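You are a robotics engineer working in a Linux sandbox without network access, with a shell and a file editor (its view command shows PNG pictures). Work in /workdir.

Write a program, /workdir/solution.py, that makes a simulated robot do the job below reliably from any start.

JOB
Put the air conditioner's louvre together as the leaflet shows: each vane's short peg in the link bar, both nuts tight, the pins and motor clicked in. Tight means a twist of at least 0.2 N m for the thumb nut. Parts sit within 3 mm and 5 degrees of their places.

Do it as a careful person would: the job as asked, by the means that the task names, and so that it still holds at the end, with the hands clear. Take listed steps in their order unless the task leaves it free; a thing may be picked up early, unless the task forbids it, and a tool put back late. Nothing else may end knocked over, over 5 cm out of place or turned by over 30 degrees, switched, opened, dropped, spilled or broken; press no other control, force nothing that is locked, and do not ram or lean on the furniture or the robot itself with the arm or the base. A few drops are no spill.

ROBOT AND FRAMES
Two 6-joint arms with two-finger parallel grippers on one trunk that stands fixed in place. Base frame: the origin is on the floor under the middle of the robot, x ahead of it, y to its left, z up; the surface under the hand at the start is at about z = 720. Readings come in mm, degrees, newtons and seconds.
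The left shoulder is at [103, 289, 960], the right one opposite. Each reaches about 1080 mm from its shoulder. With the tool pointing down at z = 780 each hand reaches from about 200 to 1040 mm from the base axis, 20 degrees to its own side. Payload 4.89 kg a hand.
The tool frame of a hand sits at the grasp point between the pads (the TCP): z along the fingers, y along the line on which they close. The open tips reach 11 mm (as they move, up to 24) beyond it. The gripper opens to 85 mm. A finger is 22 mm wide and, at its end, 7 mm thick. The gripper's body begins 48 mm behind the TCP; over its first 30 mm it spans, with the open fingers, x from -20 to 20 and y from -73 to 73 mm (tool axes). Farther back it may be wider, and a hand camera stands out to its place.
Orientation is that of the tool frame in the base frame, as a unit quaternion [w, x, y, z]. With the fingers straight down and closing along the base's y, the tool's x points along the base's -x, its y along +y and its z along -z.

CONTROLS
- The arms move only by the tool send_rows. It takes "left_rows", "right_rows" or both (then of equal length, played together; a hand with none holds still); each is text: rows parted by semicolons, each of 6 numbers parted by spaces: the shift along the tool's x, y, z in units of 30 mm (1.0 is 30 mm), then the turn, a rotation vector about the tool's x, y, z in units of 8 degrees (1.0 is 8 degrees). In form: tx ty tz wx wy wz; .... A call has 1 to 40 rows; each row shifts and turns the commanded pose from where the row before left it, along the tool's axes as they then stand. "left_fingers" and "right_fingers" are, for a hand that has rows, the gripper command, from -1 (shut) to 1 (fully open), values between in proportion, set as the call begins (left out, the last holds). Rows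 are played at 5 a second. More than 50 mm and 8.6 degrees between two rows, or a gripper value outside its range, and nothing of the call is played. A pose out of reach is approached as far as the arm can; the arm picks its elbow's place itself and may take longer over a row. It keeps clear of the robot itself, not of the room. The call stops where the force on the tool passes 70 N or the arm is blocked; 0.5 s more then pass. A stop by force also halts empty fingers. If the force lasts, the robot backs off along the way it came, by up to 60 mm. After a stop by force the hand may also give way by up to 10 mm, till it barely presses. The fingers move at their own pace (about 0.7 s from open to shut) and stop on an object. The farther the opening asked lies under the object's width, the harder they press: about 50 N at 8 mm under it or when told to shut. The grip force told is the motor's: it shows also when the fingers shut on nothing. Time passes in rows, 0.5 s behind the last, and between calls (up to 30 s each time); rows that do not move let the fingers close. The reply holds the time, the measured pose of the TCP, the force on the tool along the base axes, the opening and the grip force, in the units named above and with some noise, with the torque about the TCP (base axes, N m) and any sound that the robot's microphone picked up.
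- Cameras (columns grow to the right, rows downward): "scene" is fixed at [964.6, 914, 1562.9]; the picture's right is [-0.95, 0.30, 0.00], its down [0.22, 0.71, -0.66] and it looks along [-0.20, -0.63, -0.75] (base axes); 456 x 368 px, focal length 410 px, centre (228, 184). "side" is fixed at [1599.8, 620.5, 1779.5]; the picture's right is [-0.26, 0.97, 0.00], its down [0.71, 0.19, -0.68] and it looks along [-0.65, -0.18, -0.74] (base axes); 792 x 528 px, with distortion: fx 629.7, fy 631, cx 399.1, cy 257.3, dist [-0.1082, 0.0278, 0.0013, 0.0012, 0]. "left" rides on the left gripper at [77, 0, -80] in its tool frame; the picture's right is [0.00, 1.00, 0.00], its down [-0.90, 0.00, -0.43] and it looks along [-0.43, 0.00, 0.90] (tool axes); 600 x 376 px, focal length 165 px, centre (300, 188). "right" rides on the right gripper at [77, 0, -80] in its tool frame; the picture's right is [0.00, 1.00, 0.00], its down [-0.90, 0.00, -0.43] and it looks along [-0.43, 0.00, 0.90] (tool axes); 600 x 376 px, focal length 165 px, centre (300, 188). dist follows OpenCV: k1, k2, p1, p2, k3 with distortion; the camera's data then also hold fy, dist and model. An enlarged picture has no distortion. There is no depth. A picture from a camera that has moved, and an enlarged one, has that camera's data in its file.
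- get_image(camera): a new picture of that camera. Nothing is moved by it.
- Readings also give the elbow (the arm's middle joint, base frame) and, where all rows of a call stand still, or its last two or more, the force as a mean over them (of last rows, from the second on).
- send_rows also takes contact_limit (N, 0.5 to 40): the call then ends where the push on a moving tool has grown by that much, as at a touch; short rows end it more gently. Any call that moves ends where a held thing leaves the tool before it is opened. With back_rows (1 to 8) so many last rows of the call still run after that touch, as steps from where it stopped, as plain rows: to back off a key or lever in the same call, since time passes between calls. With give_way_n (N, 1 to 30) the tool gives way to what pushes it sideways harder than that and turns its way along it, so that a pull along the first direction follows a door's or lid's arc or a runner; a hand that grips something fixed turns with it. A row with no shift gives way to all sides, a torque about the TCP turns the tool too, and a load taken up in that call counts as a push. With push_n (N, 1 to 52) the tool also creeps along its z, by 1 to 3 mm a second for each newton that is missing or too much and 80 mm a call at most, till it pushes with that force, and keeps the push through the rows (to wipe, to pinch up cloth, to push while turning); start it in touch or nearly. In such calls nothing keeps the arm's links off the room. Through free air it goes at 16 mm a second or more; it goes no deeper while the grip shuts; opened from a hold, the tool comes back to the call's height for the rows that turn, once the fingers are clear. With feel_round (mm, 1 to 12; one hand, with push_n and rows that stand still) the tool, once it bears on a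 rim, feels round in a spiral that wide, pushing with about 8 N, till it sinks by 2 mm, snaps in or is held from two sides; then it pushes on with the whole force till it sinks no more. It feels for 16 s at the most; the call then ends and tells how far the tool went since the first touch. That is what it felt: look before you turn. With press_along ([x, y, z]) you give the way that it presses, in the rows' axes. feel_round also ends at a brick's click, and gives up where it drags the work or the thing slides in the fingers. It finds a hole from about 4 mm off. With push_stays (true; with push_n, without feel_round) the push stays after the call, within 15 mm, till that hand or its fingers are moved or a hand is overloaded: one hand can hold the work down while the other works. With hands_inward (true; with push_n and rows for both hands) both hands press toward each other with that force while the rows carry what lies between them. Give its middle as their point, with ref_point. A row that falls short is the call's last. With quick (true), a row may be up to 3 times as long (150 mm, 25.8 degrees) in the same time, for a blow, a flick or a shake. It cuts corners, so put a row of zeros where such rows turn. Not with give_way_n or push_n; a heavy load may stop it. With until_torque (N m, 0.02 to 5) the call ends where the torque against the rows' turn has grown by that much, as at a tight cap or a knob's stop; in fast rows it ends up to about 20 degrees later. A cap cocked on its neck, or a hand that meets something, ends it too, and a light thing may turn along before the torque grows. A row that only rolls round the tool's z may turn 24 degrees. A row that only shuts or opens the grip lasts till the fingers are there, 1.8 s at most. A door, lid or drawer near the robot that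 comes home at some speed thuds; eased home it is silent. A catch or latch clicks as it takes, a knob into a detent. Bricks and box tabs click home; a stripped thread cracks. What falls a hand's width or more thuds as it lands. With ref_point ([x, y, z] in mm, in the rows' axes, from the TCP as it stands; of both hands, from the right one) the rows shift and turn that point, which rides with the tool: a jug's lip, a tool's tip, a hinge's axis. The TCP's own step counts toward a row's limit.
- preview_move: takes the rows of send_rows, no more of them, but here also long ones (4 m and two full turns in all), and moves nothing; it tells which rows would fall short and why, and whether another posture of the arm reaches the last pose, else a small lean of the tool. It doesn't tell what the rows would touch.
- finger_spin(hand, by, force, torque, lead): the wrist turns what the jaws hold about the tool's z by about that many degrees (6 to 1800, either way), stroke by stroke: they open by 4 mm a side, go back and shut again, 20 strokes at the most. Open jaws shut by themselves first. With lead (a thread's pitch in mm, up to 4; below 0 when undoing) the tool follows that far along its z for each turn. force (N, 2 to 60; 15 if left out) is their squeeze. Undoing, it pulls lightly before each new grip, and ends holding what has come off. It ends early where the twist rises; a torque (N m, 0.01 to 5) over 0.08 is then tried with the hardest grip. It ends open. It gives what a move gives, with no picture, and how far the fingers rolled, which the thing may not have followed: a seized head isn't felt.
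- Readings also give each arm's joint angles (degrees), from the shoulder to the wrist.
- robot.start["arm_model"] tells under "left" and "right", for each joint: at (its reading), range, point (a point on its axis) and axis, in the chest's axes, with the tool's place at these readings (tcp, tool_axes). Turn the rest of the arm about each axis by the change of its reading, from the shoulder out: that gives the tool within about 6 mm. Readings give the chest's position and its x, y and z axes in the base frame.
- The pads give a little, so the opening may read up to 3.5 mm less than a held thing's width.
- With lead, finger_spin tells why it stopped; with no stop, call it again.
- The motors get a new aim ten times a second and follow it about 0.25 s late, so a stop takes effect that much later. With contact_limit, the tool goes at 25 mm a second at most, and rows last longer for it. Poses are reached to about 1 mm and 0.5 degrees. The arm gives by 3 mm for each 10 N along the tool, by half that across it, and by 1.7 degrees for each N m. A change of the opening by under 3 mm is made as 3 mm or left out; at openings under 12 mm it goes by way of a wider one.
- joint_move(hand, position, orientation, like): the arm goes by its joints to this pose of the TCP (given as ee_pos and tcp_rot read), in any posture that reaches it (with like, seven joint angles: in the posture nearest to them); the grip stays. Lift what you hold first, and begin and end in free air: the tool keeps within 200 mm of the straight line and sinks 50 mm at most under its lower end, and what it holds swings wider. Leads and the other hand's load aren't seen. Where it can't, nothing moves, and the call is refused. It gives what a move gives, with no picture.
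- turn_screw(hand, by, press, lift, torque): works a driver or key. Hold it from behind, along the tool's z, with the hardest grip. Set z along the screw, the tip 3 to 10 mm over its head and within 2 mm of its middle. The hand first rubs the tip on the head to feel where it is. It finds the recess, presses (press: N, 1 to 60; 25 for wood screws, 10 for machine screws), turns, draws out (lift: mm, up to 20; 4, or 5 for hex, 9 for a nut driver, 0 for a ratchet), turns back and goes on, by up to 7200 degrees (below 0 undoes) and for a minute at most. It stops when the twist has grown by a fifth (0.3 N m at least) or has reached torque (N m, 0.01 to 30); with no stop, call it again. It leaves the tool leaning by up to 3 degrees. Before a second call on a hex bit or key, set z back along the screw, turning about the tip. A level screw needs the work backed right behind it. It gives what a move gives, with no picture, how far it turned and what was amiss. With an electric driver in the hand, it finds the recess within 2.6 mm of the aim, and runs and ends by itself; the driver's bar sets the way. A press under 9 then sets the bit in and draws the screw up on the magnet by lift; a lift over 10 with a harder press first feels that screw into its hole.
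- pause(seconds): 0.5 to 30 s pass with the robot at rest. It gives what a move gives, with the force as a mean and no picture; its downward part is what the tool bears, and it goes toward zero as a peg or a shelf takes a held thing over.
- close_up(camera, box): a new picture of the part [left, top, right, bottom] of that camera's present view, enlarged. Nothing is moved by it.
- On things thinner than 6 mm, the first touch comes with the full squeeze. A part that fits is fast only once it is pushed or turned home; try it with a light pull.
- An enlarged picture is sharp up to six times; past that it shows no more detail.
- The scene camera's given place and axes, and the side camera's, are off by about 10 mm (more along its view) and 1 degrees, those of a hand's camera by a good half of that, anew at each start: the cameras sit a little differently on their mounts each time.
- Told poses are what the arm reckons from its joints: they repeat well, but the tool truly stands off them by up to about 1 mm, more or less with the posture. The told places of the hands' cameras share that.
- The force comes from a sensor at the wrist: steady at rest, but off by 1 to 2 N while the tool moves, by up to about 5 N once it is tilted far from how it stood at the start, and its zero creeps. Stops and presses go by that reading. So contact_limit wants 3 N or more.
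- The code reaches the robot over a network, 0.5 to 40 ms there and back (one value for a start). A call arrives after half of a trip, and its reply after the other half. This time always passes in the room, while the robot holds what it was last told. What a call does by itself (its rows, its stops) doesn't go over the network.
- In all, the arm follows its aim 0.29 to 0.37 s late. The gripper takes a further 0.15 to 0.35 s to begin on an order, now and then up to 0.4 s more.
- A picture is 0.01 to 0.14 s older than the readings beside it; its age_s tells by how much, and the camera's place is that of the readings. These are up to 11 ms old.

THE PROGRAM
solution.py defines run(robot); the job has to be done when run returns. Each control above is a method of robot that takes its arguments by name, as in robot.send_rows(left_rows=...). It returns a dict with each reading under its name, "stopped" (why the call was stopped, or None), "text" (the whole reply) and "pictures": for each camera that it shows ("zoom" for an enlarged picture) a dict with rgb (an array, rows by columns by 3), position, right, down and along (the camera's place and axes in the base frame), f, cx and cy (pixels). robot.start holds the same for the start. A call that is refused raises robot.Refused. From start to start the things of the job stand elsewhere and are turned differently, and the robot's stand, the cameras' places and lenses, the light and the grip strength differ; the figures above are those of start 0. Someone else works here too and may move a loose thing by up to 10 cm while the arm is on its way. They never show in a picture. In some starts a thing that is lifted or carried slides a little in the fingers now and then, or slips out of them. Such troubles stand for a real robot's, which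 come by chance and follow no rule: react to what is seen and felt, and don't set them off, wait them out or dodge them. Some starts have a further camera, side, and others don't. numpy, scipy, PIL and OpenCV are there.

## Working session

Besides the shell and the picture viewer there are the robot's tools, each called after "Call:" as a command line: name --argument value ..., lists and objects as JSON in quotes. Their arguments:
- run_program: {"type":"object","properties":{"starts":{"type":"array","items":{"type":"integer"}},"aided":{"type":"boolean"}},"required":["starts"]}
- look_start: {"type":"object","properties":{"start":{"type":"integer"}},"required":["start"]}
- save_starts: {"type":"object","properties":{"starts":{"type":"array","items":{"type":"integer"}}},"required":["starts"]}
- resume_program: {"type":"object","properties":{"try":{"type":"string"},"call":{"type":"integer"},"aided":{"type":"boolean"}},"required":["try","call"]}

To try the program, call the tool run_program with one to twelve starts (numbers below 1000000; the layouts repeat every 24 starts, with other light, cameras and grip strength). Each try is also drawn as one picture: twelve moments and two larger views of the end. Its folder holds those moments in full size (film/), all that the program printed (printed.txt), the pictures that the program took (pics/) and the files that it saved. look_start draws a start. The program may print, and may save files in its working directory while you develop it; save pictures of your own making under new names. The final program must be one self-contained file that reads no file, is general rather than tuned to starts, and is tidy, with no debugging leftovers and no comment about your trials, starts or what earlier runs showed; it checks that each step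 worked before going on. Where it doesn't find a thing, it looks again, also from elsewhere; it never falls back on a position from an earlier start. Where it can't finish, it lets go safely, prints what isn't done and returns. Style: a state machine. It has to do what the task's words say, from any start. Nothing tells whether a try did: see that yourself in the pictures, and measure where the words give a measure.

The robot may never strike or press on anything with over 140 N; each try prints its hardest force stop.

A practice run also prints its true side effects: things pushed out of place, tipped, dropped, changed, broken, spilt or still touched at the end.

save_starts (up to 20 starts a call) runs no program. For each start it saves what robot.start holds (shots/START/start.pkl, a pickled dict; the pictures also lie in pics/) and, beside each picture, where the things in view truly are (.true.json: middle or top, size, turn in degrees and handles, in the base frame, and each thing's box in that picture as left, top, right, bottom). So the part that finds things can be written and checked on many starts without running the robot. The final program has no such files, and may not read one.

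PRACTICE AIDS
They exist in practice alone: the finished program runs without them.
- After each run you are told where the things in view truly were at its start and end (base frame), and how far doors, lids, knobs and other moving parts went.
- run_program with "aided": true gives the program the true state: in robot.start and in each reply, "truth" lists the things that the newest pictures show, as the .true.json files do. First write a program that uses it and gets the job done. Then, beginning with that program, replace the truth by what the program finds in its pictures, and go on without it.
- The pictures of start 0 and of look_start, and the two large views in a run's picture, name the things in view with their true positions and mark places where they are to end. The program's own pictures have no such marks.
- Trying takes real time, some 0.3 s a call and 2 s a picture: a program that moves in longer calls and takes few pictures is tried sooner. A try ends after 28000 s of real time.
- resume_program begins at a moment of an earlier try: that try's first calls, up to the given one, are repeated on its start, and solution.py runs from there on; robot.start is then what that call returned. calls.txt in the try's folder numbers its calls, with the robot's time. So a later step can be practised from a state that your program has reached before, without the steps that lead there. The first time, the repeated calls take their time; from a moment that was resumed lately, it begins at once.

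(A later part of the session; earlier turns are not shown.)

```bash
cd /workdir && cat src/35_search.py src/40_arm.py
```

```text
# ---------------------------------------------------------------- finding things on the table

PLAN_LEVEL = TABLE + 16
LOOSE, STANDING = (8, 8, 8, 15, 15, 15), (10, 10, 0.02, 0.05, 0.05, 5)       # how far a pose may be off
DOUBTFUL, SURE = 0.45, 0.7      # shares of a thing's outline that the pictures bear out


def plan_view(views, middle, size, pixel, level=PLAN_LEVEL):
    """The views drawn as one picture from straight above, true to scale at that level; pixel is in mm."""
    height, (columns, rows) = 1e4, (np.array(size) / pixel).astype(int)
    camera = Pose([*middle[:2], level + height], np.diag([1.0, -1.0, -1.0]))
    plan = dict(rgb=np.zeros((rows, columns, 3), np.uint8), f=height / pixel, cx=columns / 2, cy=rows / 2)
    places = View(plan, camera).on_level(np.mgrid[:rows, :columns][::-1].transpose(1, 2, 0), level)
    nearest, source = np.full((rows, columns), np.inf), np.zeros((rows, columns), np.uint8)
    for number, view in enumerate(views, 1):
        coarse = places[::4, ::4]
        shown = view.shows(coarse.reshape(-1, 3)).reshape(coarse.shape[:2]).astype(np.uint8)
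        shown = cv2.resize(cv2.erode(shown, np.ones((3, 3))), (columns, rows), interpolation=cv2.INTER_NEAREST)
        distance = np.where(shown, np.linalg.norm(places - view.camera.p, axis=2), np.inf)
        shrink = pixel * view.f / (view.camera.p[2] - level)
        rgb = cv2.GaussianBlur(view.rgb, (0, 0), max(0.35 * shrink, 0.1))
        better = distance < nearest
        plan["rgb"][better] = cv2.remap(rgb, view.project(places).astype(np.float32), None, cv2.INTER_CUBIC)[better]
        nearest[better], source[better] = distance[better], number
    plan = View(plan, camera)
    plan.valid &= (source > 0) & (cv2.morphologyEx(source, cv2.MORPH_GRADIENT, np.ones((7, 7))) == 0)
    return plan


def paint_map(colours, paint):
    """How well each of the colours fits that paint (0 to 1)."""
    red, green, blue = np.moveaxis(colours, -1, 0)
    measures = ((red - blue) / (red + blue + 20), 0.05), ((red + green + blue) / 3, 25)
    return np.prod([np.clip(np.minimum(measure - low, high - measure) / soft + 0.7, 0, 1)
                    for (measure, soft), (low, high) in zip(measures, paint)], axis=0)


@functools.lru_cache(None)
def template(kind, way):
    """A thing that lies that way, as seen from above and from the middle of its paint.

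    Gives its pose, its edge samples, the directions across them, places on the paint and places just beside it."""
    patch = way.patch or kind.shape
    centre, radius = patch.bounds
    pose = Pose(-way.rotation @ centre, way.rotation)
    eye, steps = pose.local(1e4 * EZ), np.linspace(-radius - 5, radius + 5, 90)
    places = grid(steps, steps, [0])
    on, near, beside = (patch.hides(eye, pose.local(places - 2 * radius * EZ), swell) for swell in (-0.8, 2, 5))
    samples, across, _ = kind.shape.visible_outline(eye)
    pose = pose.shifted(-np.median(pose(samples)[:, 2]) * EZ)
    return (pose, evenly(pose(samples), 90), evenly(across @ pose.R.T, 90),
            evenly(places[on], 23), evenly(places[beside & ~near], 23))


def likely_poses(kind, plan, most):
    """The poses at which the plan looks most like a thing of that kind."""
    centre, radius = kind.shape.bounds
    pixel = (plan.camera.p[2] - PLAN_LEVEL) / plan.f
    tolerance = int(np.ceil((0.8 + radius / 70) / pixel))
    margin = int((radius + 25) / pixel)
    edges = [np.int16(layer) - cv2.blur(layer, (int(20 / pixel),) * 2) for layer in plan.edge_maps(tolerance)]
    paints = list({way.paint for way in kind.ways})
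    maps = np.pad(edges + [np.int16(255 * paint_map(plan.smooth, paint) * plan.valid) for paint in paints],
                  ((0, 0), (margin,) * 2, (margin,) * 2))
    strides = np.array([1, maps.shape[2], maps[0].size])

    def mean_at(seeds, places, layers):
        offsets = np.round(places[:, :2] * [1, -1] / pixel) @ strides[:2] + layers * strides[2]
        return maps.take(offsets.astype(int)[:, None] + seeds).sum(0, dtype=np.int16) / (255 * len(places))

    found = []
    for way in kind.ways:
        paint = DIRECTIONS + paints.index(way.paint)
        seeds = np.argwhere(cv2.blur(maps[paint], (3, 3))[::tolerance, ::tolerance] > 100) @ strides[1::-1] * tolerance
        for yaw in np.arange(0, way.period, np.degrees(1.5 * tolerance * pixel / radius)):
            turned = Pose(R=turn(EZ, yaw))
            pose, *places = template(kind, way)
            samples, across, on, beside = map(turned, places)
            layers = plan.layers(across)
            hopeful = seeds[mean_at(seeds, on[::3], paint) > 0.45]
            hopeful = hopeful[mean_at(hopeful, samples[::7], layers[::7]) > 0.05]
            scores = (mean_at(hopeful, samples, layers) * mean_at(hopeful, on, paint)
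                      * (1 - 0.6 * mean_at(hopeful, beside, paint)))
            found += [(scores[i], hopeful[i], turned, pose) for i in np.argsort(-scores)[:4 * most] if scores[i] > 0.03]
    poses = []
    for score, seed, turned, pose in sorted(found, key=lambda entry: -entry[0])[:100 * most]:
        pose = turned.shifted(plan.on_level(np.array(divmod(seed, strides[1])[::-1]) - margin, PLAN_LEVEL)) @ pose
        near = [other for other in poses if np.linalg.norm((pose(centre) - other(centre))[:2]) < 8 + 0.2 * radius]
        if len(near) < 4 and all(np.trace(pose.R.T @ other.R) < 2.7 for other in near):
            poses.append(pose)
            if len(poses) == most:
                break
    return poses


def settle(kind, rough, views):
    """The thing that the views show at about that pose in the plan; its height and tilt are still unknown."""
    shape = kind.shape
    middle, radius = rough(shape.bounds[0]), shape.bounds[1]
    views = [view for view in views if view.shows(rough(evenly(shape.balls[:, :3], 20))).any()]
    if not views:
        return Thing(kind, rough, 0.0)
    sight = min(([*middle[:2], PLAN_LEVEL] - view.camera.p for view in views), key=np.linalg.norm)
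    rises = np.arange(0, 27 if kind.loose else 1, 2.0) - height_over_table(placed(shape.balls, rough))
    aside = np.arange(-1, 2) * (0.5 + radius / 80) if kind.loose else np.arange(-9, 10, 1.5)
    shifts = (np.outer(rises, sight / sight[2])[:, None] + grid(aside, aside, [0])).reshape(-1, 3)
    axes = axes_from(EZ, np.cross(EZ, rough.z if abs(rough.z[2]) < 0.9 else rough.x))
    options = []
    for tip in Rotation.from_rotvec(kind.wobble @ axes.T, degrees=True).as_matrix():
        pose = Pose(middle + tip @ (rough.p - middle), tip @ rough.R)
        scores = sum(view.agreement(shape, pose, shifts, 2) for view in views)
        options.append((scores.max(), pose.shifted(shifts[scores.argmax()])))
    return refit(kind, max(options, key=lambda option: option[0])[1], views)


def painted(kind, pose, views):
    """How well the views show the thing's paint where it should be (0 to 1)."""
    way = max(kind.ways, key=lambda way: way.rotation[2] @ pose.R[2])
    places = pose(evenly((way.patch or kind.shape).balls[:, :3], 40))
    pixels = [np.round(view.project(places[view.shows(places, (kind.shape, pose))])).astype(int) for view in views]
    colours = np.vstack([view.smooth[spots[:, 1], spots[:, 0]] for view, spots in zip(views, pixels)])
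    return float(np.mean(paint_map(colours, way.paint))) if len(colours) else 0.0


def refit(kind, rough, views):
    """The thing that the views show within a few mm of that pose."""
    reaches = np.array([1.5, 1.2, 1, 0.8, 0.6, 0.5, 0.4]) * (1 + min(kind.shape.bounds[1], 100) / 70)
    pose, edges = fit(kind.shape, rough, views, reaches, LOOSE if kind.loose else STANDING)
    sunk = height_over_table(placed(kind.shape.balls, pose)) < -6
    return Thing(kind, pose, 0.0 if sunk else edges * min(1.0, 0.3 + painted(kind, pose, views)))


def overlap(thing, other, eye):
    """The share of the thing that lies in the other one, or in line with it as seen from the eye."""
    shape, pose = other.body
    places = thing.pose(evenly(thing.kind.shape.balls[:, :3], 40))
    return shape.hides(pose.local(eye), pose.local(places + 50 * unit(places - eye)), 2.0).mean()


def distinct(guesses, views):
    """The guesses that are borne out and are not another reading of a surer one; the surest first."""
    things = []
    for thing in sorted(guesses, key=lambda thing: -thing.support):
        eyes = [thing.middle + 1e4 * EZ]
        if thing.support < SURE:
            eyes += sorted((view.camera.p for view in views), key=lambda eye: np.linalg.norm(eye - thing.middle))[:2]
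        rivals = [other for other in things if 0.4 < other.kind.shape.bounds[1] / thing.kind.shape.bounds[1] < 2.5]
        if thing.support > DOUBTFUL and all(overlap(thing, other, eye) < 0.6 for other in rivals for eye in eyes):
            things.append(thing)
    return things


def guesses(kinds, plan, views):
    """What the pictures may show; kinds maps each kind to the number of poses that are tried for it."""
    return [settle(kind, pose, views) for kind, most in kinds.items() for pose in likely_poses(kind, plan, most)]


# ---------------------------------------------------------------- hands and arms

OPEN = 85.0
PAD_WIDTH, PAD_LENGTH, PAD_THICKNESS, PAD_SKIN = 21.8, 37.3, 6.75, 1.65
CAMERA_MOUNT = Pose([76.7, 0, -79.7], Rotation.from_rotvec([-19.95, -19.95, 88.38], degrees=True).as_matrix())
CAMERA_SIZE, CAMERA_FOCUS, SHARPEST_ZOOM = np.array([600, 376]), 165.2, 6.0

UPPER_ARM, FOREARM, WRIST_OFFSET, WRIST_LINK, TOOL_LENGTH = 425.0, 392.0, 134.0, 100.0, 242.0
RIGHT_BASE = np.array([60.0, -420.0, 960.0])
JOINT_RANGES = np.array([[-100, 115], [-60, 110], [10, 160], [-60, 265], [12, 165], [-172, 172]], float)


def fingertip(width):
    """How far the tips reach beyond the TCP at this opening; the fingers swing on 57 mm links."""
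    return np.sqrt(57.15 ** 2 - (width / 2 - 5.7) ** 2) - 32.35


@functools.lru_cache(None)
def hand_shape(width):
    """The gripper at an opening: its solids, and the edges of the pads that its own camera sees."""
    hand, tip, side = Shape(grain=2.5), fingertip(width), PAD_WIDTH / 2
    root = tip - PAD_LENGTH
    for sign in (-1, 1):
        inner, skin, outer = sign * (width / 2 + np.array([0, PAD_SKIN, PAD_THICKNESS]))
        for x, near, far, back, front in ((side, 0, PAD_THICKNESS, root, tip), (7, 3, 13.5, root, tip - 5.5),
                                          (14, 0.5, 34, root - 21, root - 1)):
            ys = sorted(sign * (width / 2 + np.array([near, far])))
            hand.solid([-x, ys[0], back], [x, ys[1], front])
        ys = sorted(sign * np.array([width / 4 + 3, max(62, width / 2 + 32)]))
        hand.solid([-20, ys[0], -85], [20, ys[1], root - 19])
        hand.line([side, skin, root + 1], [side, skin, tip - 5], EX, EX, 2, -sign * EY)
        hand.line([side, outer, root + 1], [side, outer, tip - 5], EX, EX, 2)
        hand.line([-side, inner, root + 1], [-side, inner, tip - 5], -sign * EY, -sign * EY, 2, sign * EY)
        hand.line([5 - side, inner, tip], [side - 5, inner, tip], EZ, -sign * EY, 1, sign * EY)
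        hand.line([side, skin + sign / 2, root], [side, outer - sign / 2, root], EX, EX, 0.7, -EZ)
    hand.solid([-18, -30, -90], [18, 30, -48])
    hand.solid([-42, -42, -175], [42, 42, -88])
    hand.solid([-64, -18, -122], [-32, 18, -63])
    hand.solid([40, -10, -126], [80, 10, -100])
    hand.solid([84, -18, -116], [104, 18, -72])
    hand.solid([64, -18, -116], [90, 18, -90])
    return hand


@functools.lru_cache(None)
def hand_balls(width, margin=0.0):
    """Balls that fill the gripper, and points round its pads when these are that much wider and longer."""
    side, tip = PAD_WIDTH / 2 + margin, fingertip(width) + margin
    ys = np.outer([-1, 1], [width / 2, width / 2 + PAD_THICKNESS]).ravel()
    points = np.vstack([grid([-side, side], ys, np.arange(tip, tip - PAD_LENGTH, -2.5), [0]),
                        grid(np.linspace(-side, side, 10), ys, [tip], [0])])
    return np.vstack([hand_shape(width).balls, points])


def viewpoint(target, camera_bearing, distance, lean=0.0, above_axis=12.0):
    """The tool pose whose camera sees the target from that distance, well above the fingers.

    The line of sight is lean degrees off the vertical, pointing toward the camera's bearing."""
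    across = heading(camera_bearing - 90)
    sight = turn(across, lean) @ -EZ
    along = turn(across, -above_axis) @ sight
    camera = Pose(target - distance * sight, axes_from(along, np.cross(along, across)))
    return camera @ CAMERA_MOUNT.inverse()


class Arm:
    """One arm with its gripper and camera. The left arm is the mirror image of the right one."""

    def __init__(self, robot, name, readings):
        self.robot, self.name, self.readings = robot, name, readings
        self.mirror = np.array([1.0, -1.0 if name == "left" else 1.0, 1.0])
        self.base = RIGHT_BASE * self.mirror
        self.mount, self.is_calibrated = CAMERA_MOUNT, False
        self.aim = self.pose                    # the commanded pose, from which the next rows start
        self.asked = OPEN                       # the commanded opening
        self.load, self.grasp = None, None      # the held part's kind, and how it is held

    # readings

    def read(self, key):
        return np.array(self.readings[f"{self.name}_{key}"], float)

    @property
    def pose(self):
        return Pose(self.read("ee_pos"), Rotation.from_quat(np.roll(self.read("tcp_rot"), -1)).as_matrix())

    @property
    def joints(self):
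        return np.delete(self.read("joint angles"), 2)

    @property
    def width(self):
        return float(self.read("grip_width"))

    @property
    def is_holding(self):
        return self.width > self.asked + 1.5

    @property
    def hand(self):
        return hand_shape(round(self.width * 2) / 2)

    @property
    def load_pose(self):
        return self.pose @ self.grasp.pose.inverse()

    # kinematics

    def solve(self, pose):
        """The joint angles that give this tool pose with the elbow up, or None."""
        x, z = pose.x * self.mirror, pose.z * self.mirror
        wrist = pose.p * self.mirror - RIGHT_BASE - TOOL_LENGTH * z
        radius = np.hypot(*wrist[:2])
        if radius < 2 * WRIST_OFFSET:
            return None
        swing = np.arctan2(wrist[1], wrist[0]) - np.arcsin(WRIST_OFFSET / radius)
        cos, sin = np.cos(swing), np.sin(swing)
        ahead, aside = z[0] * cos + z[1] * sin, z[1] * cos - z[0] * sin
        pitch = np.arctan2(-ahead, -z[2])
        out = wrist[0] * cos + wrist[1] * sin - WRIST_LINK * np.cos(pitch)
        up = wrist[2] + WRIST_LINK * np.sin(pitch)
        bend = (out ** 2 + up ** 2 - UPPER_ARM ** 2 - FOREARM ** 2) / (2 * UPPER_ARM * FOREARM)
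        if abs(bend) > 1:
            return None
        elbow = np.arccos(bend)
        shoulder = np.arctan2(out, up) - np.arctan2(FOREARM * np.sin(elbow), UPPER_ARM + FOREARM * bend)
        inward = np.array([-cos * np.cos(pitch), -sin * np.cos(pitch), np.sin(pitch)])
        roll = np.arctan2(z @ np.cross(inward, x), x @ inward)
        joints = np.degrees([swing, shoulder, elbow, shoulder + elbow - pitch, np.arccos(np.clip(aside, -1, 1)), roll])
        return joints if np.all((joints > JOINT_RANGES[:, 0]) & (joints < JOINT_RANGES[:, 1])) else None

    def reaches(self, pose, back):
        """Whether the tool gets to that pose, and to where it is when shifted by back."""
        joints = [self.solve(pose), self.solve(pose.shifted(back))]
        return all(angles is not None for angles in joints) and np.abs(joints[0] - joints[1]).max() < 60

    def posture(self, joints):
        """The tool's pose at these joint angles, and balls along the links."""
        swing, shoulder, elbow, wrist_bend, wrist_turn, roll = joints
        ahead, aside = heading(swing), heading(swing + 90)
        upper, fore, link = (ahead * np.sin(a) + EZ * np.cos(a) for a in
                             np.radians([shoulder, shoulder + elbow, shoulder + elbow - wrist_bend + 90]))
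        at_elbow = RIGHT_BASE + UPPER_ARM * upper
        at_forearm = at_elbow + FOREARM * fore
        at_bend = at_forearm + WRIST_OFFSET * aside
        wrist = at_bend + WRIST_LINK * link
        z = turn(link, -wrist_turn) @ aside
        x = turn(z, roll) @ -link
        links = ((at_elbow, at_elbow + 140 * aside, 65), (at_elbow, at_forearm, 50),
                 (at_forearm - 20 * aside, at_bend, 46), (at_bend - 15 * link, wrist, 46),
                 (wrist - 15 * z, wrist + 90 * z, 44))
        balls = [[*(a + (b - a) * share) * self.mirror, radius] for a, b, radius in links
                 for share in np.linspace(0, 1, int(np.linalg.norm(b - a) / radius) + 2)]
        x, z = x * self.mirror, z * self.mirror
        return Pose(wrist * self.mirror + TOOL_LENGTH * z, np.column_stack([x, np.cross(z, x), z])), np.array(balls)

    def balls(self, joints, width=None, loaded=True):
        """Balls that fill the links, the hand and its load."""
        pose, links = self.posture(joints)
        groups = [links, placed((self.hand if width is None else hand_shape(width)).balls, pose)]
        if loaded and self.load:
            groups.append(placed(self.load.shape.balls, pose @ self.grasp.pose.inverse()))
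        return np.vstack(groups)

    # calls

    def call(self, control, **arguments):
        reply = getattr(self.robot, control)(**arguments)
        if "clock" in reply:
            self.readings.update(reply)
        return reply

    def send(self, twists, width=None, **options):
        """Plays twists (mm, radians) as rows; gives why the robot stopped early, or None."""
        rows = [" ".join(f"{v:.5f}" for v in twist / np.repeat([30, np.radians(8)], 3)) for twist in twists]
        if width is not None:
            self.asked = float(np.clip(width, 0, OPEN))
            options[f"{self.name}_fingers"] = 2 * self.asked / OPEN - 1
        for first in range(0, len(rows), 40):
            stopped = self.call("send_rows", **{f"{self.name}_rows": ";".join(rows[first:first + 40])},
                                **options)["stopped"]
            if stopped:
                return stopped
        return None

    def follow(self, poses, rest=0, **options):
        """Plays the poses as rows. The arm stands a little off its aim at random, so the aim is averaged."""
        poses = [self.aim, *poses]
        stopped = self.send([a.twist_to(b) for a, b in zip(poses, poses[1:])] + [np.zeros(6)] * rest, **options)
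        lost = stopped or max(poses[-1].gap_to(self.pose)) > 1.8
        self.aim = self.pose if lost else poses[-1].toward(self.pose, 0.25)
        return stopped

    def straight(self, goal, step=ROW_SHIFT, **options):
        distance, angle = self.aim.gap_to(goal)
        count = int(max(distance / step, angle / ROW_TURN)) + 1
        return self.follow([self.aim.toward(goal, (i + 1) / count) for i in range(count)], **options)

    def shift(self, by, step=ROW_SHIFT, **options):
        return self.straight(self.aim.shifted(by), step, **options)

    def arrive(self, goal, step=25.0):
        """Goes straight to the goal through free air, and makes sure that it is there."""
        for _ in range(3):
            stopped = self.straight(goal, step, rest=1)
            if stopped:
                raise Setback(f"the {self.name} hand was held up: {stopped}")
            if self.pose.gap_to(goal)[0] < 1.2:
                return
        if self.pose.gap_to(goal)[0] > 2:
            raise Setback(f"the {self.name} hand falls short")

    def feel_toward(self, goal, step=3.0, limit=TOUCH):
        """Goes gently toward the goal till the hand touches something; gives the distance that is left."""
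        return self.pose.gap_to(goal)[0] if self.straight(goal, step, contact_limit=limit) else 0.0

    def press(self, force, twists, **options):
        """Plays the twists while the tool pushes along its z with that force."""
        self.send(twists, push_n=force, **options)
        self.aim = self.pose

    def grip(self, width):
        self.send([np.zeros(6)] * 4, width=width)

    # pictures

    def take_picture(self, box, screens=()):
        picture = self.call("close_up", camera=self.name, box=[float(v) for v in box])["pictures"]["zoom"]
        told = axes_from(picture["along"], picture["down"])
        tool = Pose(self.pose.p, told @ CAMERA_MOUNT.R.T)
        return View(picture, tool @ self.mount, tool, [(self.hand, tool), *screens])

    def look_at(self, points, screens=()):
        """A picture that is enlarged as far as it still shows all these points."""
        seen = (self.pose @ self.mount).local(points)
        pixels = np.clip(CAMERA_SIZE / 2 + CAMERA_FOCUS * seen[:, :2] / np.maximum(seen[:, 2:], 1), 0, CAMERA_SIZE)
        half = CAMERA_SIZE / 2 * max((np.ptp(pixels, axis=0) / CAMERA_SIZE).max(), 1 / SHARPEST_ZOOM)
        middle = np.clip((pixels.min(0) + pixels.max(0)) / 2, half, CAMERA_SIZE - half)
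        return self.take_picture(np.clip([middle - half, middle + half], 0, CAMERA_SIZE).ravel(), screens)

    def calibrate(self):
        """Finds how the camera truly sits on the hand from pictures of the open fingers."""
        views = [self.take_picture(box) for box in ([170, 190, 270, 310], [330, 190, 430, 310])]
        for view in views:
            view.camera, view.screens = Pose(), []
        hand, nominal = hand_shape(OPEN + 0.2), CAMERA_MOUNT.inverse()
        shifts = grid(np.arange(-15, 15.1, 0.75), np.arange(-15, 15.1, 0.75), np.arange(-24, 24.1, 1.5))
        scores = sum(view.agreement(hand, nominal, shifts, 2) for view in views)
        tool, quality = fit(hand, nominal.shifted(shifts[scores.argmax()]), views,
                            (1, 1, 0.7, 0.7, 0.5, 0.4, 0.3, 0.3, 0.3), (30, 30, 30, 4, 4, 4))
        self.mount, self.is_calibrated = tool.inverse(), quality > SURE
```

```bash
cd /workdir && cat src/45_grasps.py src/50_planning.py src/55_cell.py
```

```text
# ---------------------------------------------------------------- ways to hold a part

class Grip:
    """A stretch of a part that the pads can close on.

    It runs from low to high along the z axis of the pose at, and is gripped across that pose's y axis,
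    or from any side if it is round. The cost tells how much less sure it is than the part's best grip."""

    def __init__(self, low, high, width, is_round=True, cost=0.0, at=Pose()):
        self.low, self.high, self.width, self.is_round, self.cost, self.at = low, high, width, is_round, cost, at


def end_to_end(low, high):
    """The grip on both ends of a round part that reaches from low to high along its z axis."""
    return Grip(-1, 1, high - low, False, 10, Pose([0, 0, (low + high) / 2], turn(EX, 90)))


ON_BLADE = Pose([0, sum(BLADE) / 2, 0])
BLADE_WIDTH = BLADE[1] - BLADE[0]
LENGTHWISE = turn(EY, 90)

# The first grip of each part is the one by which it is fitted.
GRIPS = {
    VANE: [Grip(84, 111, BLADE_WIDTH, False, 4, ON_BLADE), Grip(111, 122, 14.9), Grip(-13.7, 0, 6.8, cost=4),
           Grip(12, 37, BLADE_WIDTH, False, 2, ON_BLADE), Grip(44, 69, BLADE_WIDTH, False, 3, ON_BLADE)],
    PIN: [Grip(0, 12, 14.0), Grip(-16.5, 0, 5.8), end_to_end(-SHANK, 12)],
    MOTOR: [Grip(0, 19, 28.0), Grip(-16.5, 0, 5.8, cost=2), end_to_end(-SHANK, 19)],
    NUT: [Grip(8, 20, 27.4), Grip(0, 8, 15.8), end_to_end(0, 20)],
    LINK: [Grip(4, 17.5, 41.6, False, 0, Pose(R=turn(EZ, 90))),
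           *(Grip(x - 12, x + 12, 12.0, False, 8, Pose([0, 0, -3], LENGTHWISE)) for x in (-50, 50))],
    RAIL: [Grip(x - 12, x + 12, 34.0, False, abs(x) / 5, Pose([0, 0, 6], LENGTHWISE)) for x in (0, -40, 40)],
}
MARGINS = (6.5, 3.5, 2.0)   # how far from the part each open finger passes: with room, and in tight places
BACK_OFF = 50.0             # the straight way to and from a grasp
STEEPEST_LEAN = 55.0


class Grasp:
    """The tool's pose in the frame of a part that it holds by one of its grips."""

    def __init__(self, grip, pose, cost=0.0):
        self.grip, self.width, self.pose, self.cost = grip, grip.width, pose, cost

    tips = property(lambda self: self.pose(fingertip(self.width) * EZ))

    def flipped(self):
        return Grasp(self.grip, self.pose @ Pose(R=turn(EZ, 180)), self.cost)

    def fits(self, kind):
        """Whether the pads touch the part only where they are meant to."""
        return gap_to_shapes(hand_balls(self.width + 1.2, 1.5), [(kind.shape, self.pose.inverse())], 1) > 0.1


@functools.lru_cache(None)
def pad_places(grip, slant):
    """Where the tool can stand when it is slant degrees off the grip's axis: its axes, and places and costs, best first."""
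    axes = turn(EY, slant) @ np.diag([-1.0, 1, -1])
    middle, length = (grip.low + grip.high) / 2 * EZ, grip.high - grip.low
    line = np.outer(np.linspace(-0.5, 0.5, 21) * length, axes[2])
    deepest = length / 2 - 1.7 if slant % 180 == 0 else 14
    offsets = grid(np.arange(-13.5, 14, 1.5), [0], np.arange(deepest, -6, -1.0))        # of the middle of the tips
    on_pad = line - offsets[:, None]
    inside = np.minimum(PAD_WIDTH / 2 - np.abs(on_pad[..., 0]), -on_pad[..., 2])
    shares = np.clip((inside - 1) / 3, 0, 1).mean(1)
    costs = grip.cost + 14 * (1 - shares) + 0.1 * np.abs(offsets[:, 0]) + 0.15 * np.abs(offsets[:, 2] - 9)
    order = [i for i in np.argsort(costs) if shares[i] > 0.25]
    return axes, middle + (offsets[order] - fingertip(grip.width) * EZ) @ axes.T, costs[order]


@functools.lru_cache(None)
def finger_ends(width):
    """A few points round the ends of the fingers, shut to that width and just open: a quick stand-in for them."""
    shut, open_ = (fingertip(opening) for opening in (width, width + 2 * MARGINS[-1]))
    along, side = np.linspace(-1, 1, 4) * PAD_WIDTH / 2, width / 2 + MARGINS[-1]
    points = np.vstack([grid(along, [width / 2], [shut], [0]), grid(along, [side + PAD_THICKNESS], [open_, open_ - 6], [0]),
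                        grid([-6, 6], [side + 13], [open_ - 7, open_ - 13], [0])])
    return np.vstack([points, points * [1, -1, 1, 1]])


def grasps_on(kind, grip, slant, side, bodies=(), extra=0.0):
    """The grasps with that slant and from that side of the grip's axis (degrees round it), best first.

    The ends of the fingers keep clear of the bodies, whose poses are given in the part's frame."""
    at = grip.at @ Pose(R=turn(EZ, side))
    axes, places, costs = pad_places(grip, slant)
    axes, places = at.R @ axes, at(places)
    ends = placed(finger_ends(grip.width), Pose(R=axes)) + np.pad(places, ((0, 0), (0, 1)))[:, None]
    clear = gaps_to_shapes(ends.reshape(-1, 4), bodies, 1).reshape(ends.shape[:2]).min(1, initial=1) > 0.5
    grasps = (Grasp(grip, Pose(place, axes), cost + extra) for place, cost in zip(places[clear], costs[clear]))
    return (grasp for grasp in grasps if grasp.fits(kind))


@functools.lru_cache(None)
def standard_grasps(kind):
    """A choice of grasps for a part in free air, best first."""
    grasps = []
    for grip, slant in itertools.product(GRIPS[kind], (0, 45, 90, 135, 180)):
        for side in range(0, 360 if slant % 180 else 180, 30 if grip.is_round else 180):
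            grasp = next(grasps_on(kind, grip, slant, side), None)
            grasps += [grasp, grasp.flipped()] if grasp and grasp.cost < grip.cost + 10 else []
    return sorted(grasps, key=lambda grasp: grasp.cost)


def is_for_fitting(kind, grasp):
    """Whether the tool holds the part from straight above, by its first grip."""
    return grasp.grip is GRIPS[kind][0] and angle_between(grasp.pose.z, -EZ) < 12


def pick_grasps(thing, bodies):
    """For each way for the tool to come from above, the best few grasps between the bodies."""
    bodies = [(shape, thing.pose.inverse() @ pose) for shape, pose in bodies]
    for grip in GRIPS[thing.kind]:
        up = (thing.pose @ grip.at).R[2]
        sides = (0, 180)
        if grip.is_round:
            sides = bearing(up) + (np.arange(0, 360, 15) if abs(up[2]) > 0.85 else np.array([0, -12, 12, -25, 25]))
        for slant, side in itertools.product(range(0, 181, 15), sides):
            axes = thing.pose.R @ grip.at.R @ turn(EZ, side) @ turn(EY, slant)
            lean, roll = angle_between(axes[:, 2], EZ), abs(angle_between(axes[:, 1], EZ) - 90)
            if lean < STEEPEST_LEAN and (slant % 180 or (side - sides[0]) % 360 < 179):
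                grasps = grasps_on(thing.kind, grip, slant, side, bodies, 0.12 * lean + 0.2 * roll)
                grasps = list(itertools.islice(grasps, 12))
                yield from [grasps] if grasps else []


def hands_gap(giving, taking):
    """The least gap between two hands while one takes a part from the other."""
    gaps = []
    for moving, still in ((taking, giving), (giving, taking)):
        body = [(hand_shape(round(still.width)), still.pose)]
        width = round(moving.width)
        for opening, back in ((width, 0), *((width + 2 * MARGINS[0], back) for back in (0, 20, BACK_OFF))):
            gaps.append(gap_to_shapes(placed(hand_balls(opening), moving.pose.shifted(-back * moving.pose.z)), body, 10))
            if gaps[-1] < 0:
                return gaps[-1]
    return min(gaps)


def next_grasps(kind, grasp, passes, lasts):
    """The grasps by which the other hand can take the part over, so that so many passes end in one of the lasts."""
    for least, most in ((4, np.inf), (1.5, 4)):
        for taking in standard_grasps(kind) if passes > 1 and lasts else lasts:
            if least < hands_gap(grasp, taking) <= most:
                if passes == 1 or any(next_grasps(kind, taking, passes - 1, lasts)):
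                    yield taking


# ---------------------------------------------------------------- ways through the room

ROOM = 25.0     # the gap that is kept on the way


def sweep(arm, start, end):
    """Joint angles from start to end, a row apart."""
    if np.abs(end - start).max() < 0.01:
        return []
    poses = [arm.posture(joints)[0] for joints in np.linspace(start, end, 7)]
    pace = max((np.array(a.gap_to(b)) / [ROW_SHIFT, ROW_TURN]).max() for a, b in zip(poses, poses[1:]))
    return list(np.linspace(start, end, int(6.2 * pace) + 2)[1:])


def route(arm, end, clearance):
    """Tool poses that lead to these joint angles, over what stands in the way; None if there is no way."""
    start, raising = arm.joints, np.array([0, -1, 0, -1, 0, 0])
    needed = min(ROOM, clearance(start) - 2, clearance(end) - 2)
    for first, last in sorted(itertools.product((0, 4, 9, 16, 26), repeat=2), key=sum):
        stops = [start, start + first * raising, end + last * raising, end]
        if all(JOINT_RANGES[3, 0] - 5 < stop[3] for stop in stops):
            way = [joints for a, b in zip(stops, stops[1:]) for joints in sweep(arm, a, b)]
            if all(clearance(joints) >= needed for joints in way):
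                return [arm.posture(joints)[0] for joints in way]
    return None


# ---------------------------------------------------------------- the work place

RASTER = ((420, -280), (720, -260), (420, 60), (720, 100), (990, 200), (1000, 560), (720, 470), (440, 420))
PARKED = np.array([-28.0, -19.0, 127.0, 108.0, 90.0])
FURNITURE = Shape(grain=500)
FURNITURE.solid([0, -1500, TABLE - 100], [2000, 1500, TABLE])
FURNITURE.solid([540, -1500, 1410], [2000, 1500, 1500])
BACKGROUND = Shape(grain=100)       # the room that is left to the leaflet, behind the trays
for depth, height in ((60, 110), (110, 200), (160, 270)):
    BACKGROUND.solid([depth, -420, 0], [600, 420, height])


class Cell:
    """The two arms, and what they know of the things on the table."""

    def __init__(self, robot):
        readings = dict(robot.start)
        self.arms = Arm(robot, "left", readings), Arm(robot, "right", readings)
        self.frame, self.trays = None, []
        self.parts = []             # the loose parts on the table
        self.steps_done = 0
        self.frame_shift = np.zeros(3)      # how far the robot has slid the frame
        self.surroundings = [(FURNITURE, Pose())]
        self.surveys = 0
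        self.tried = []             # poses of the tool that have not worked

    def other(self, arm):
        return self.arms[arm is self.arms[0]]

    def nearest_arm(self, place):
        return min(self.arms, key=lambda arm: np.linalg.norm(place - arm.base))

    def all_of(self, kind):
        return [part for part in self.parts if part.kind is kind]

    def missing(self, kind):
        """How many parts of that kind have to be lying on the table."""
        return [step[0] for step in LEAFLET[self.steps_done:]].count(kind) - [arm.load for arm in self.arms].count(kind)

    def screens(self):
        return [self.frame.body] if self.frame else []

    def bodies(self, without=None):
        things = [thing for thing in (self.frame, *self.trays, *self.parts) if thing and thing is not without]
        return [thing.body for thing in things] + self.surroundings

    def tick_off(self):
        self.steps_done += 1
        self.frame.kind = frame_after(self.steps_done)

    def tries_near(self, tool):
        """How many failed tries were much like this pose of the tool; one from another side counts for a third."""
        return sum(1 if angle_between(tool.z, other.z) < 10 and abs(tool.y @ other.y) > 0.95 else 1 / 3
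                   for other in self.tried if np.linalg.norm(tool.p - other.p) < 20)

    # moving

    def clearance(self, arm, joints, alone=False):
        balls = arm.balls(joints)
        gap = gap_to_shapes(balls, self.bodies())
        other = self.other(arm)
        return gap if alone else min(gap, gap_between(balls, other.balls(other.joints)))

    def go(self, arm, joints, width=None):
        way = route(arm, joints, functools.partial(self.clearance, arm))
        if way is None:
            raise Setback(f"the {arm.name} arm has no clear way")
        stopped = arm.follow(way, 1 if way else 4, width=width)
        if stopped or arm.pose.gap_to(arm.posture(joints)[0])[0] > 8:
            raise Setback(f"the {arm.name} arm did not arrive: {stopped or 'it fell short'}")

    def park(self, arm):
        if np.abs(arm.joints[:5] - PARKED).max() > 3:
            self.go(arm, np.r_[PARKED, np.clip(arm.joints[5], -160, 160)])

    def travel(self, arm, pose, width=None):
        """Takes the tool to that pose, after getting an empty other hand out of the way."""
        joints = arm.solve(pose)
        if joints is None:
            raise Setback(f"the {arm.name} arm does not reach")
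        if self.other(arm).load is None:
            self.park(self.other(arm))
        self.go(arm, joints, width)

    # looking

    def vantage(self, arm, target, distance, earlier=None):
        """A tool pose from which the camera sees the target: from above, or 30 degrees off an earlier view."""
        options = []
        for lean, camera_bearing in itertools.product((-25, -12, 0, 12, 25, 38), range(self.surveys * 7 % 20, 360, 20)):
            pose = viewpoint(target, camera_bearing, distance, lean, 16)
            joints, eye = arm.solve(pose), pose(CAMERA_MOUNT.p)
            if joints is not None:
                cost = abs(lean)
                if earlier:
                    cost = 0.3 * cost + abs(angle_between(eye - target, earlier.camera.p - target) - 30)
                cost += 30 * any(shape.hides(at.local(eye), at.local(target[None] + 30 * EZ), 12)[0]
                                 for shape, at in self.screens())
                options.append((cost + 0.06 * np.abs(joints - arm.joints).max(), joints, pose))
        for _, joints, pose in sorted(options, key=lambda option: option[0]):
            if self.clearance(arm, joints, alone=True) > ROOM:
                return pose
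        raise Setback("there is no place to look from")

    def view_of(self, arm, target, radius, distance, earlier=None):
        self.travel(arm, self.vantage(arm, target, distance, earlier))
        camera = arm.pose @ arm.mount
        return arm.look_at(target + radius * np.array([camera.y, -camera.y]), self.screens())

    def survey(self):
        """Looks over the whole table, each time from other places."""
        side = -1 if self.surveys % 3 == 2 and not self.frame else 1
        places = [np.array([x, side * y, PLAN_LEVEL]) + 45 * heading(140 * self.surveys) * min(self.surveys, 1)
                  for x, y in RASTER]
        self.surveys += 1
        views = [self.view_of(self.nearest_arm(place), place, 225, 400) for place in places]
        middle, size = [720, 130 * side], [1000, 1250]
        for view in views:
            view.screens[1:] = []
        kinds = frame_after(self.steps_done), PARTS_TRAY, VANE_TRAY
        found = guesses(dict.fromkeys(kinds, 5), plan_view(views, middle, size, 2.5), views)
        if self.frame:
            found = [thing for thing in found if thing.kind is not kinds[0] or thing.pose.x @ self.frame.pose.x > 0]
            found += [refit(thing.kind, thing.pose, views) for thing in (self.frame, *self.trays)]
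        surest = {thing.kind: thing for thing in reversed(distinct(found, views))}
        if len(surest) < len(kinds):
            raise Setback("the frame and its two trays are not all in sight")
        self.frame, *self.trays = (surest[kind] for kind in kinds)
        self.surroundings[1:] = [(BACKGROUND, self.far_side())]
        for view in views:
            view.screens[1:] = self.screens()
        kinds = {kind: 4 * self.missing(kind) + 4 for kind in PARTS if self.missing(kind)}
        found = guesses(kinds, plan_view(views, middle, size, 1.5), views)
        self.note(distinct(found + [refit(part.kind, part.pose, views) for part in self.parts], views))

    def far_side(self):
        """A pose on the line behind the trays, with x pointing away from the robot."""
        trays = [tray.pose for tray in self.trays]
        middle = (trays[0].p + trays[1].p) / 2
        away = unit(sum(tray.x * np.sign(tray.x @ middle) for tray in trays))
        depth = max((tray.p - middle) @ away for tray in trays) + TRAY_LENGTH / 2
        return Pose(middle + depth * away, axes_from(EZ, np.cross(EZ, away)))

    def note(self, parts):
        """Takes the surest of these as the parts on the table, no more of each kind than there are."""
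        self.parts = [part for kind in PARTS for part in [part for part in parts if part.kind is kind][:self.missing(kind)]]

    def inspect(self, target):
        """Looks closely at a place from two sides; gives the parts that are seen whole there."""
        arm = self.nearest_arm(target)
        views = [self.view_of(arm, target, 100, 270)]
        views.append(self.view_of(arm, target, 100, 270, views[0]))

        def shown(thing):
            places = thing.pose(evenly(thing.kind.shape.balls[:, :3], 30))
            return min(view.shows(places, thing.body).mean() for view in views)

        for thing in (self.frame, *self.trays):
            if shown(thing) > 0.25:
                again = refit(thing.kind, thing.pose, views)
                thing.pose = again.pose if again.support > DOUBTFUL else thing.pose
        kinds = {kind: 2 * self.missing(kind) + 2 for kind in PARTS if self.missing(kind)}
        found = [part for view in views for part in guesses(kinds, plan_view([view], target, [280, 280], 0.8), views)]
        found += [refit(part.kind, part.pose, views) for part in self.parts if shown(part) > 0.3]
        whole = [part for part in found if shown(part) > 0.7]
        for part in found:
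            part.support *= 1 if part in whole else 0.7
        self.note(distinct(found + [part for part in self.parts if shown(part) <= 0.7], views))
        return [part for part in whole if part in self.parts]
```

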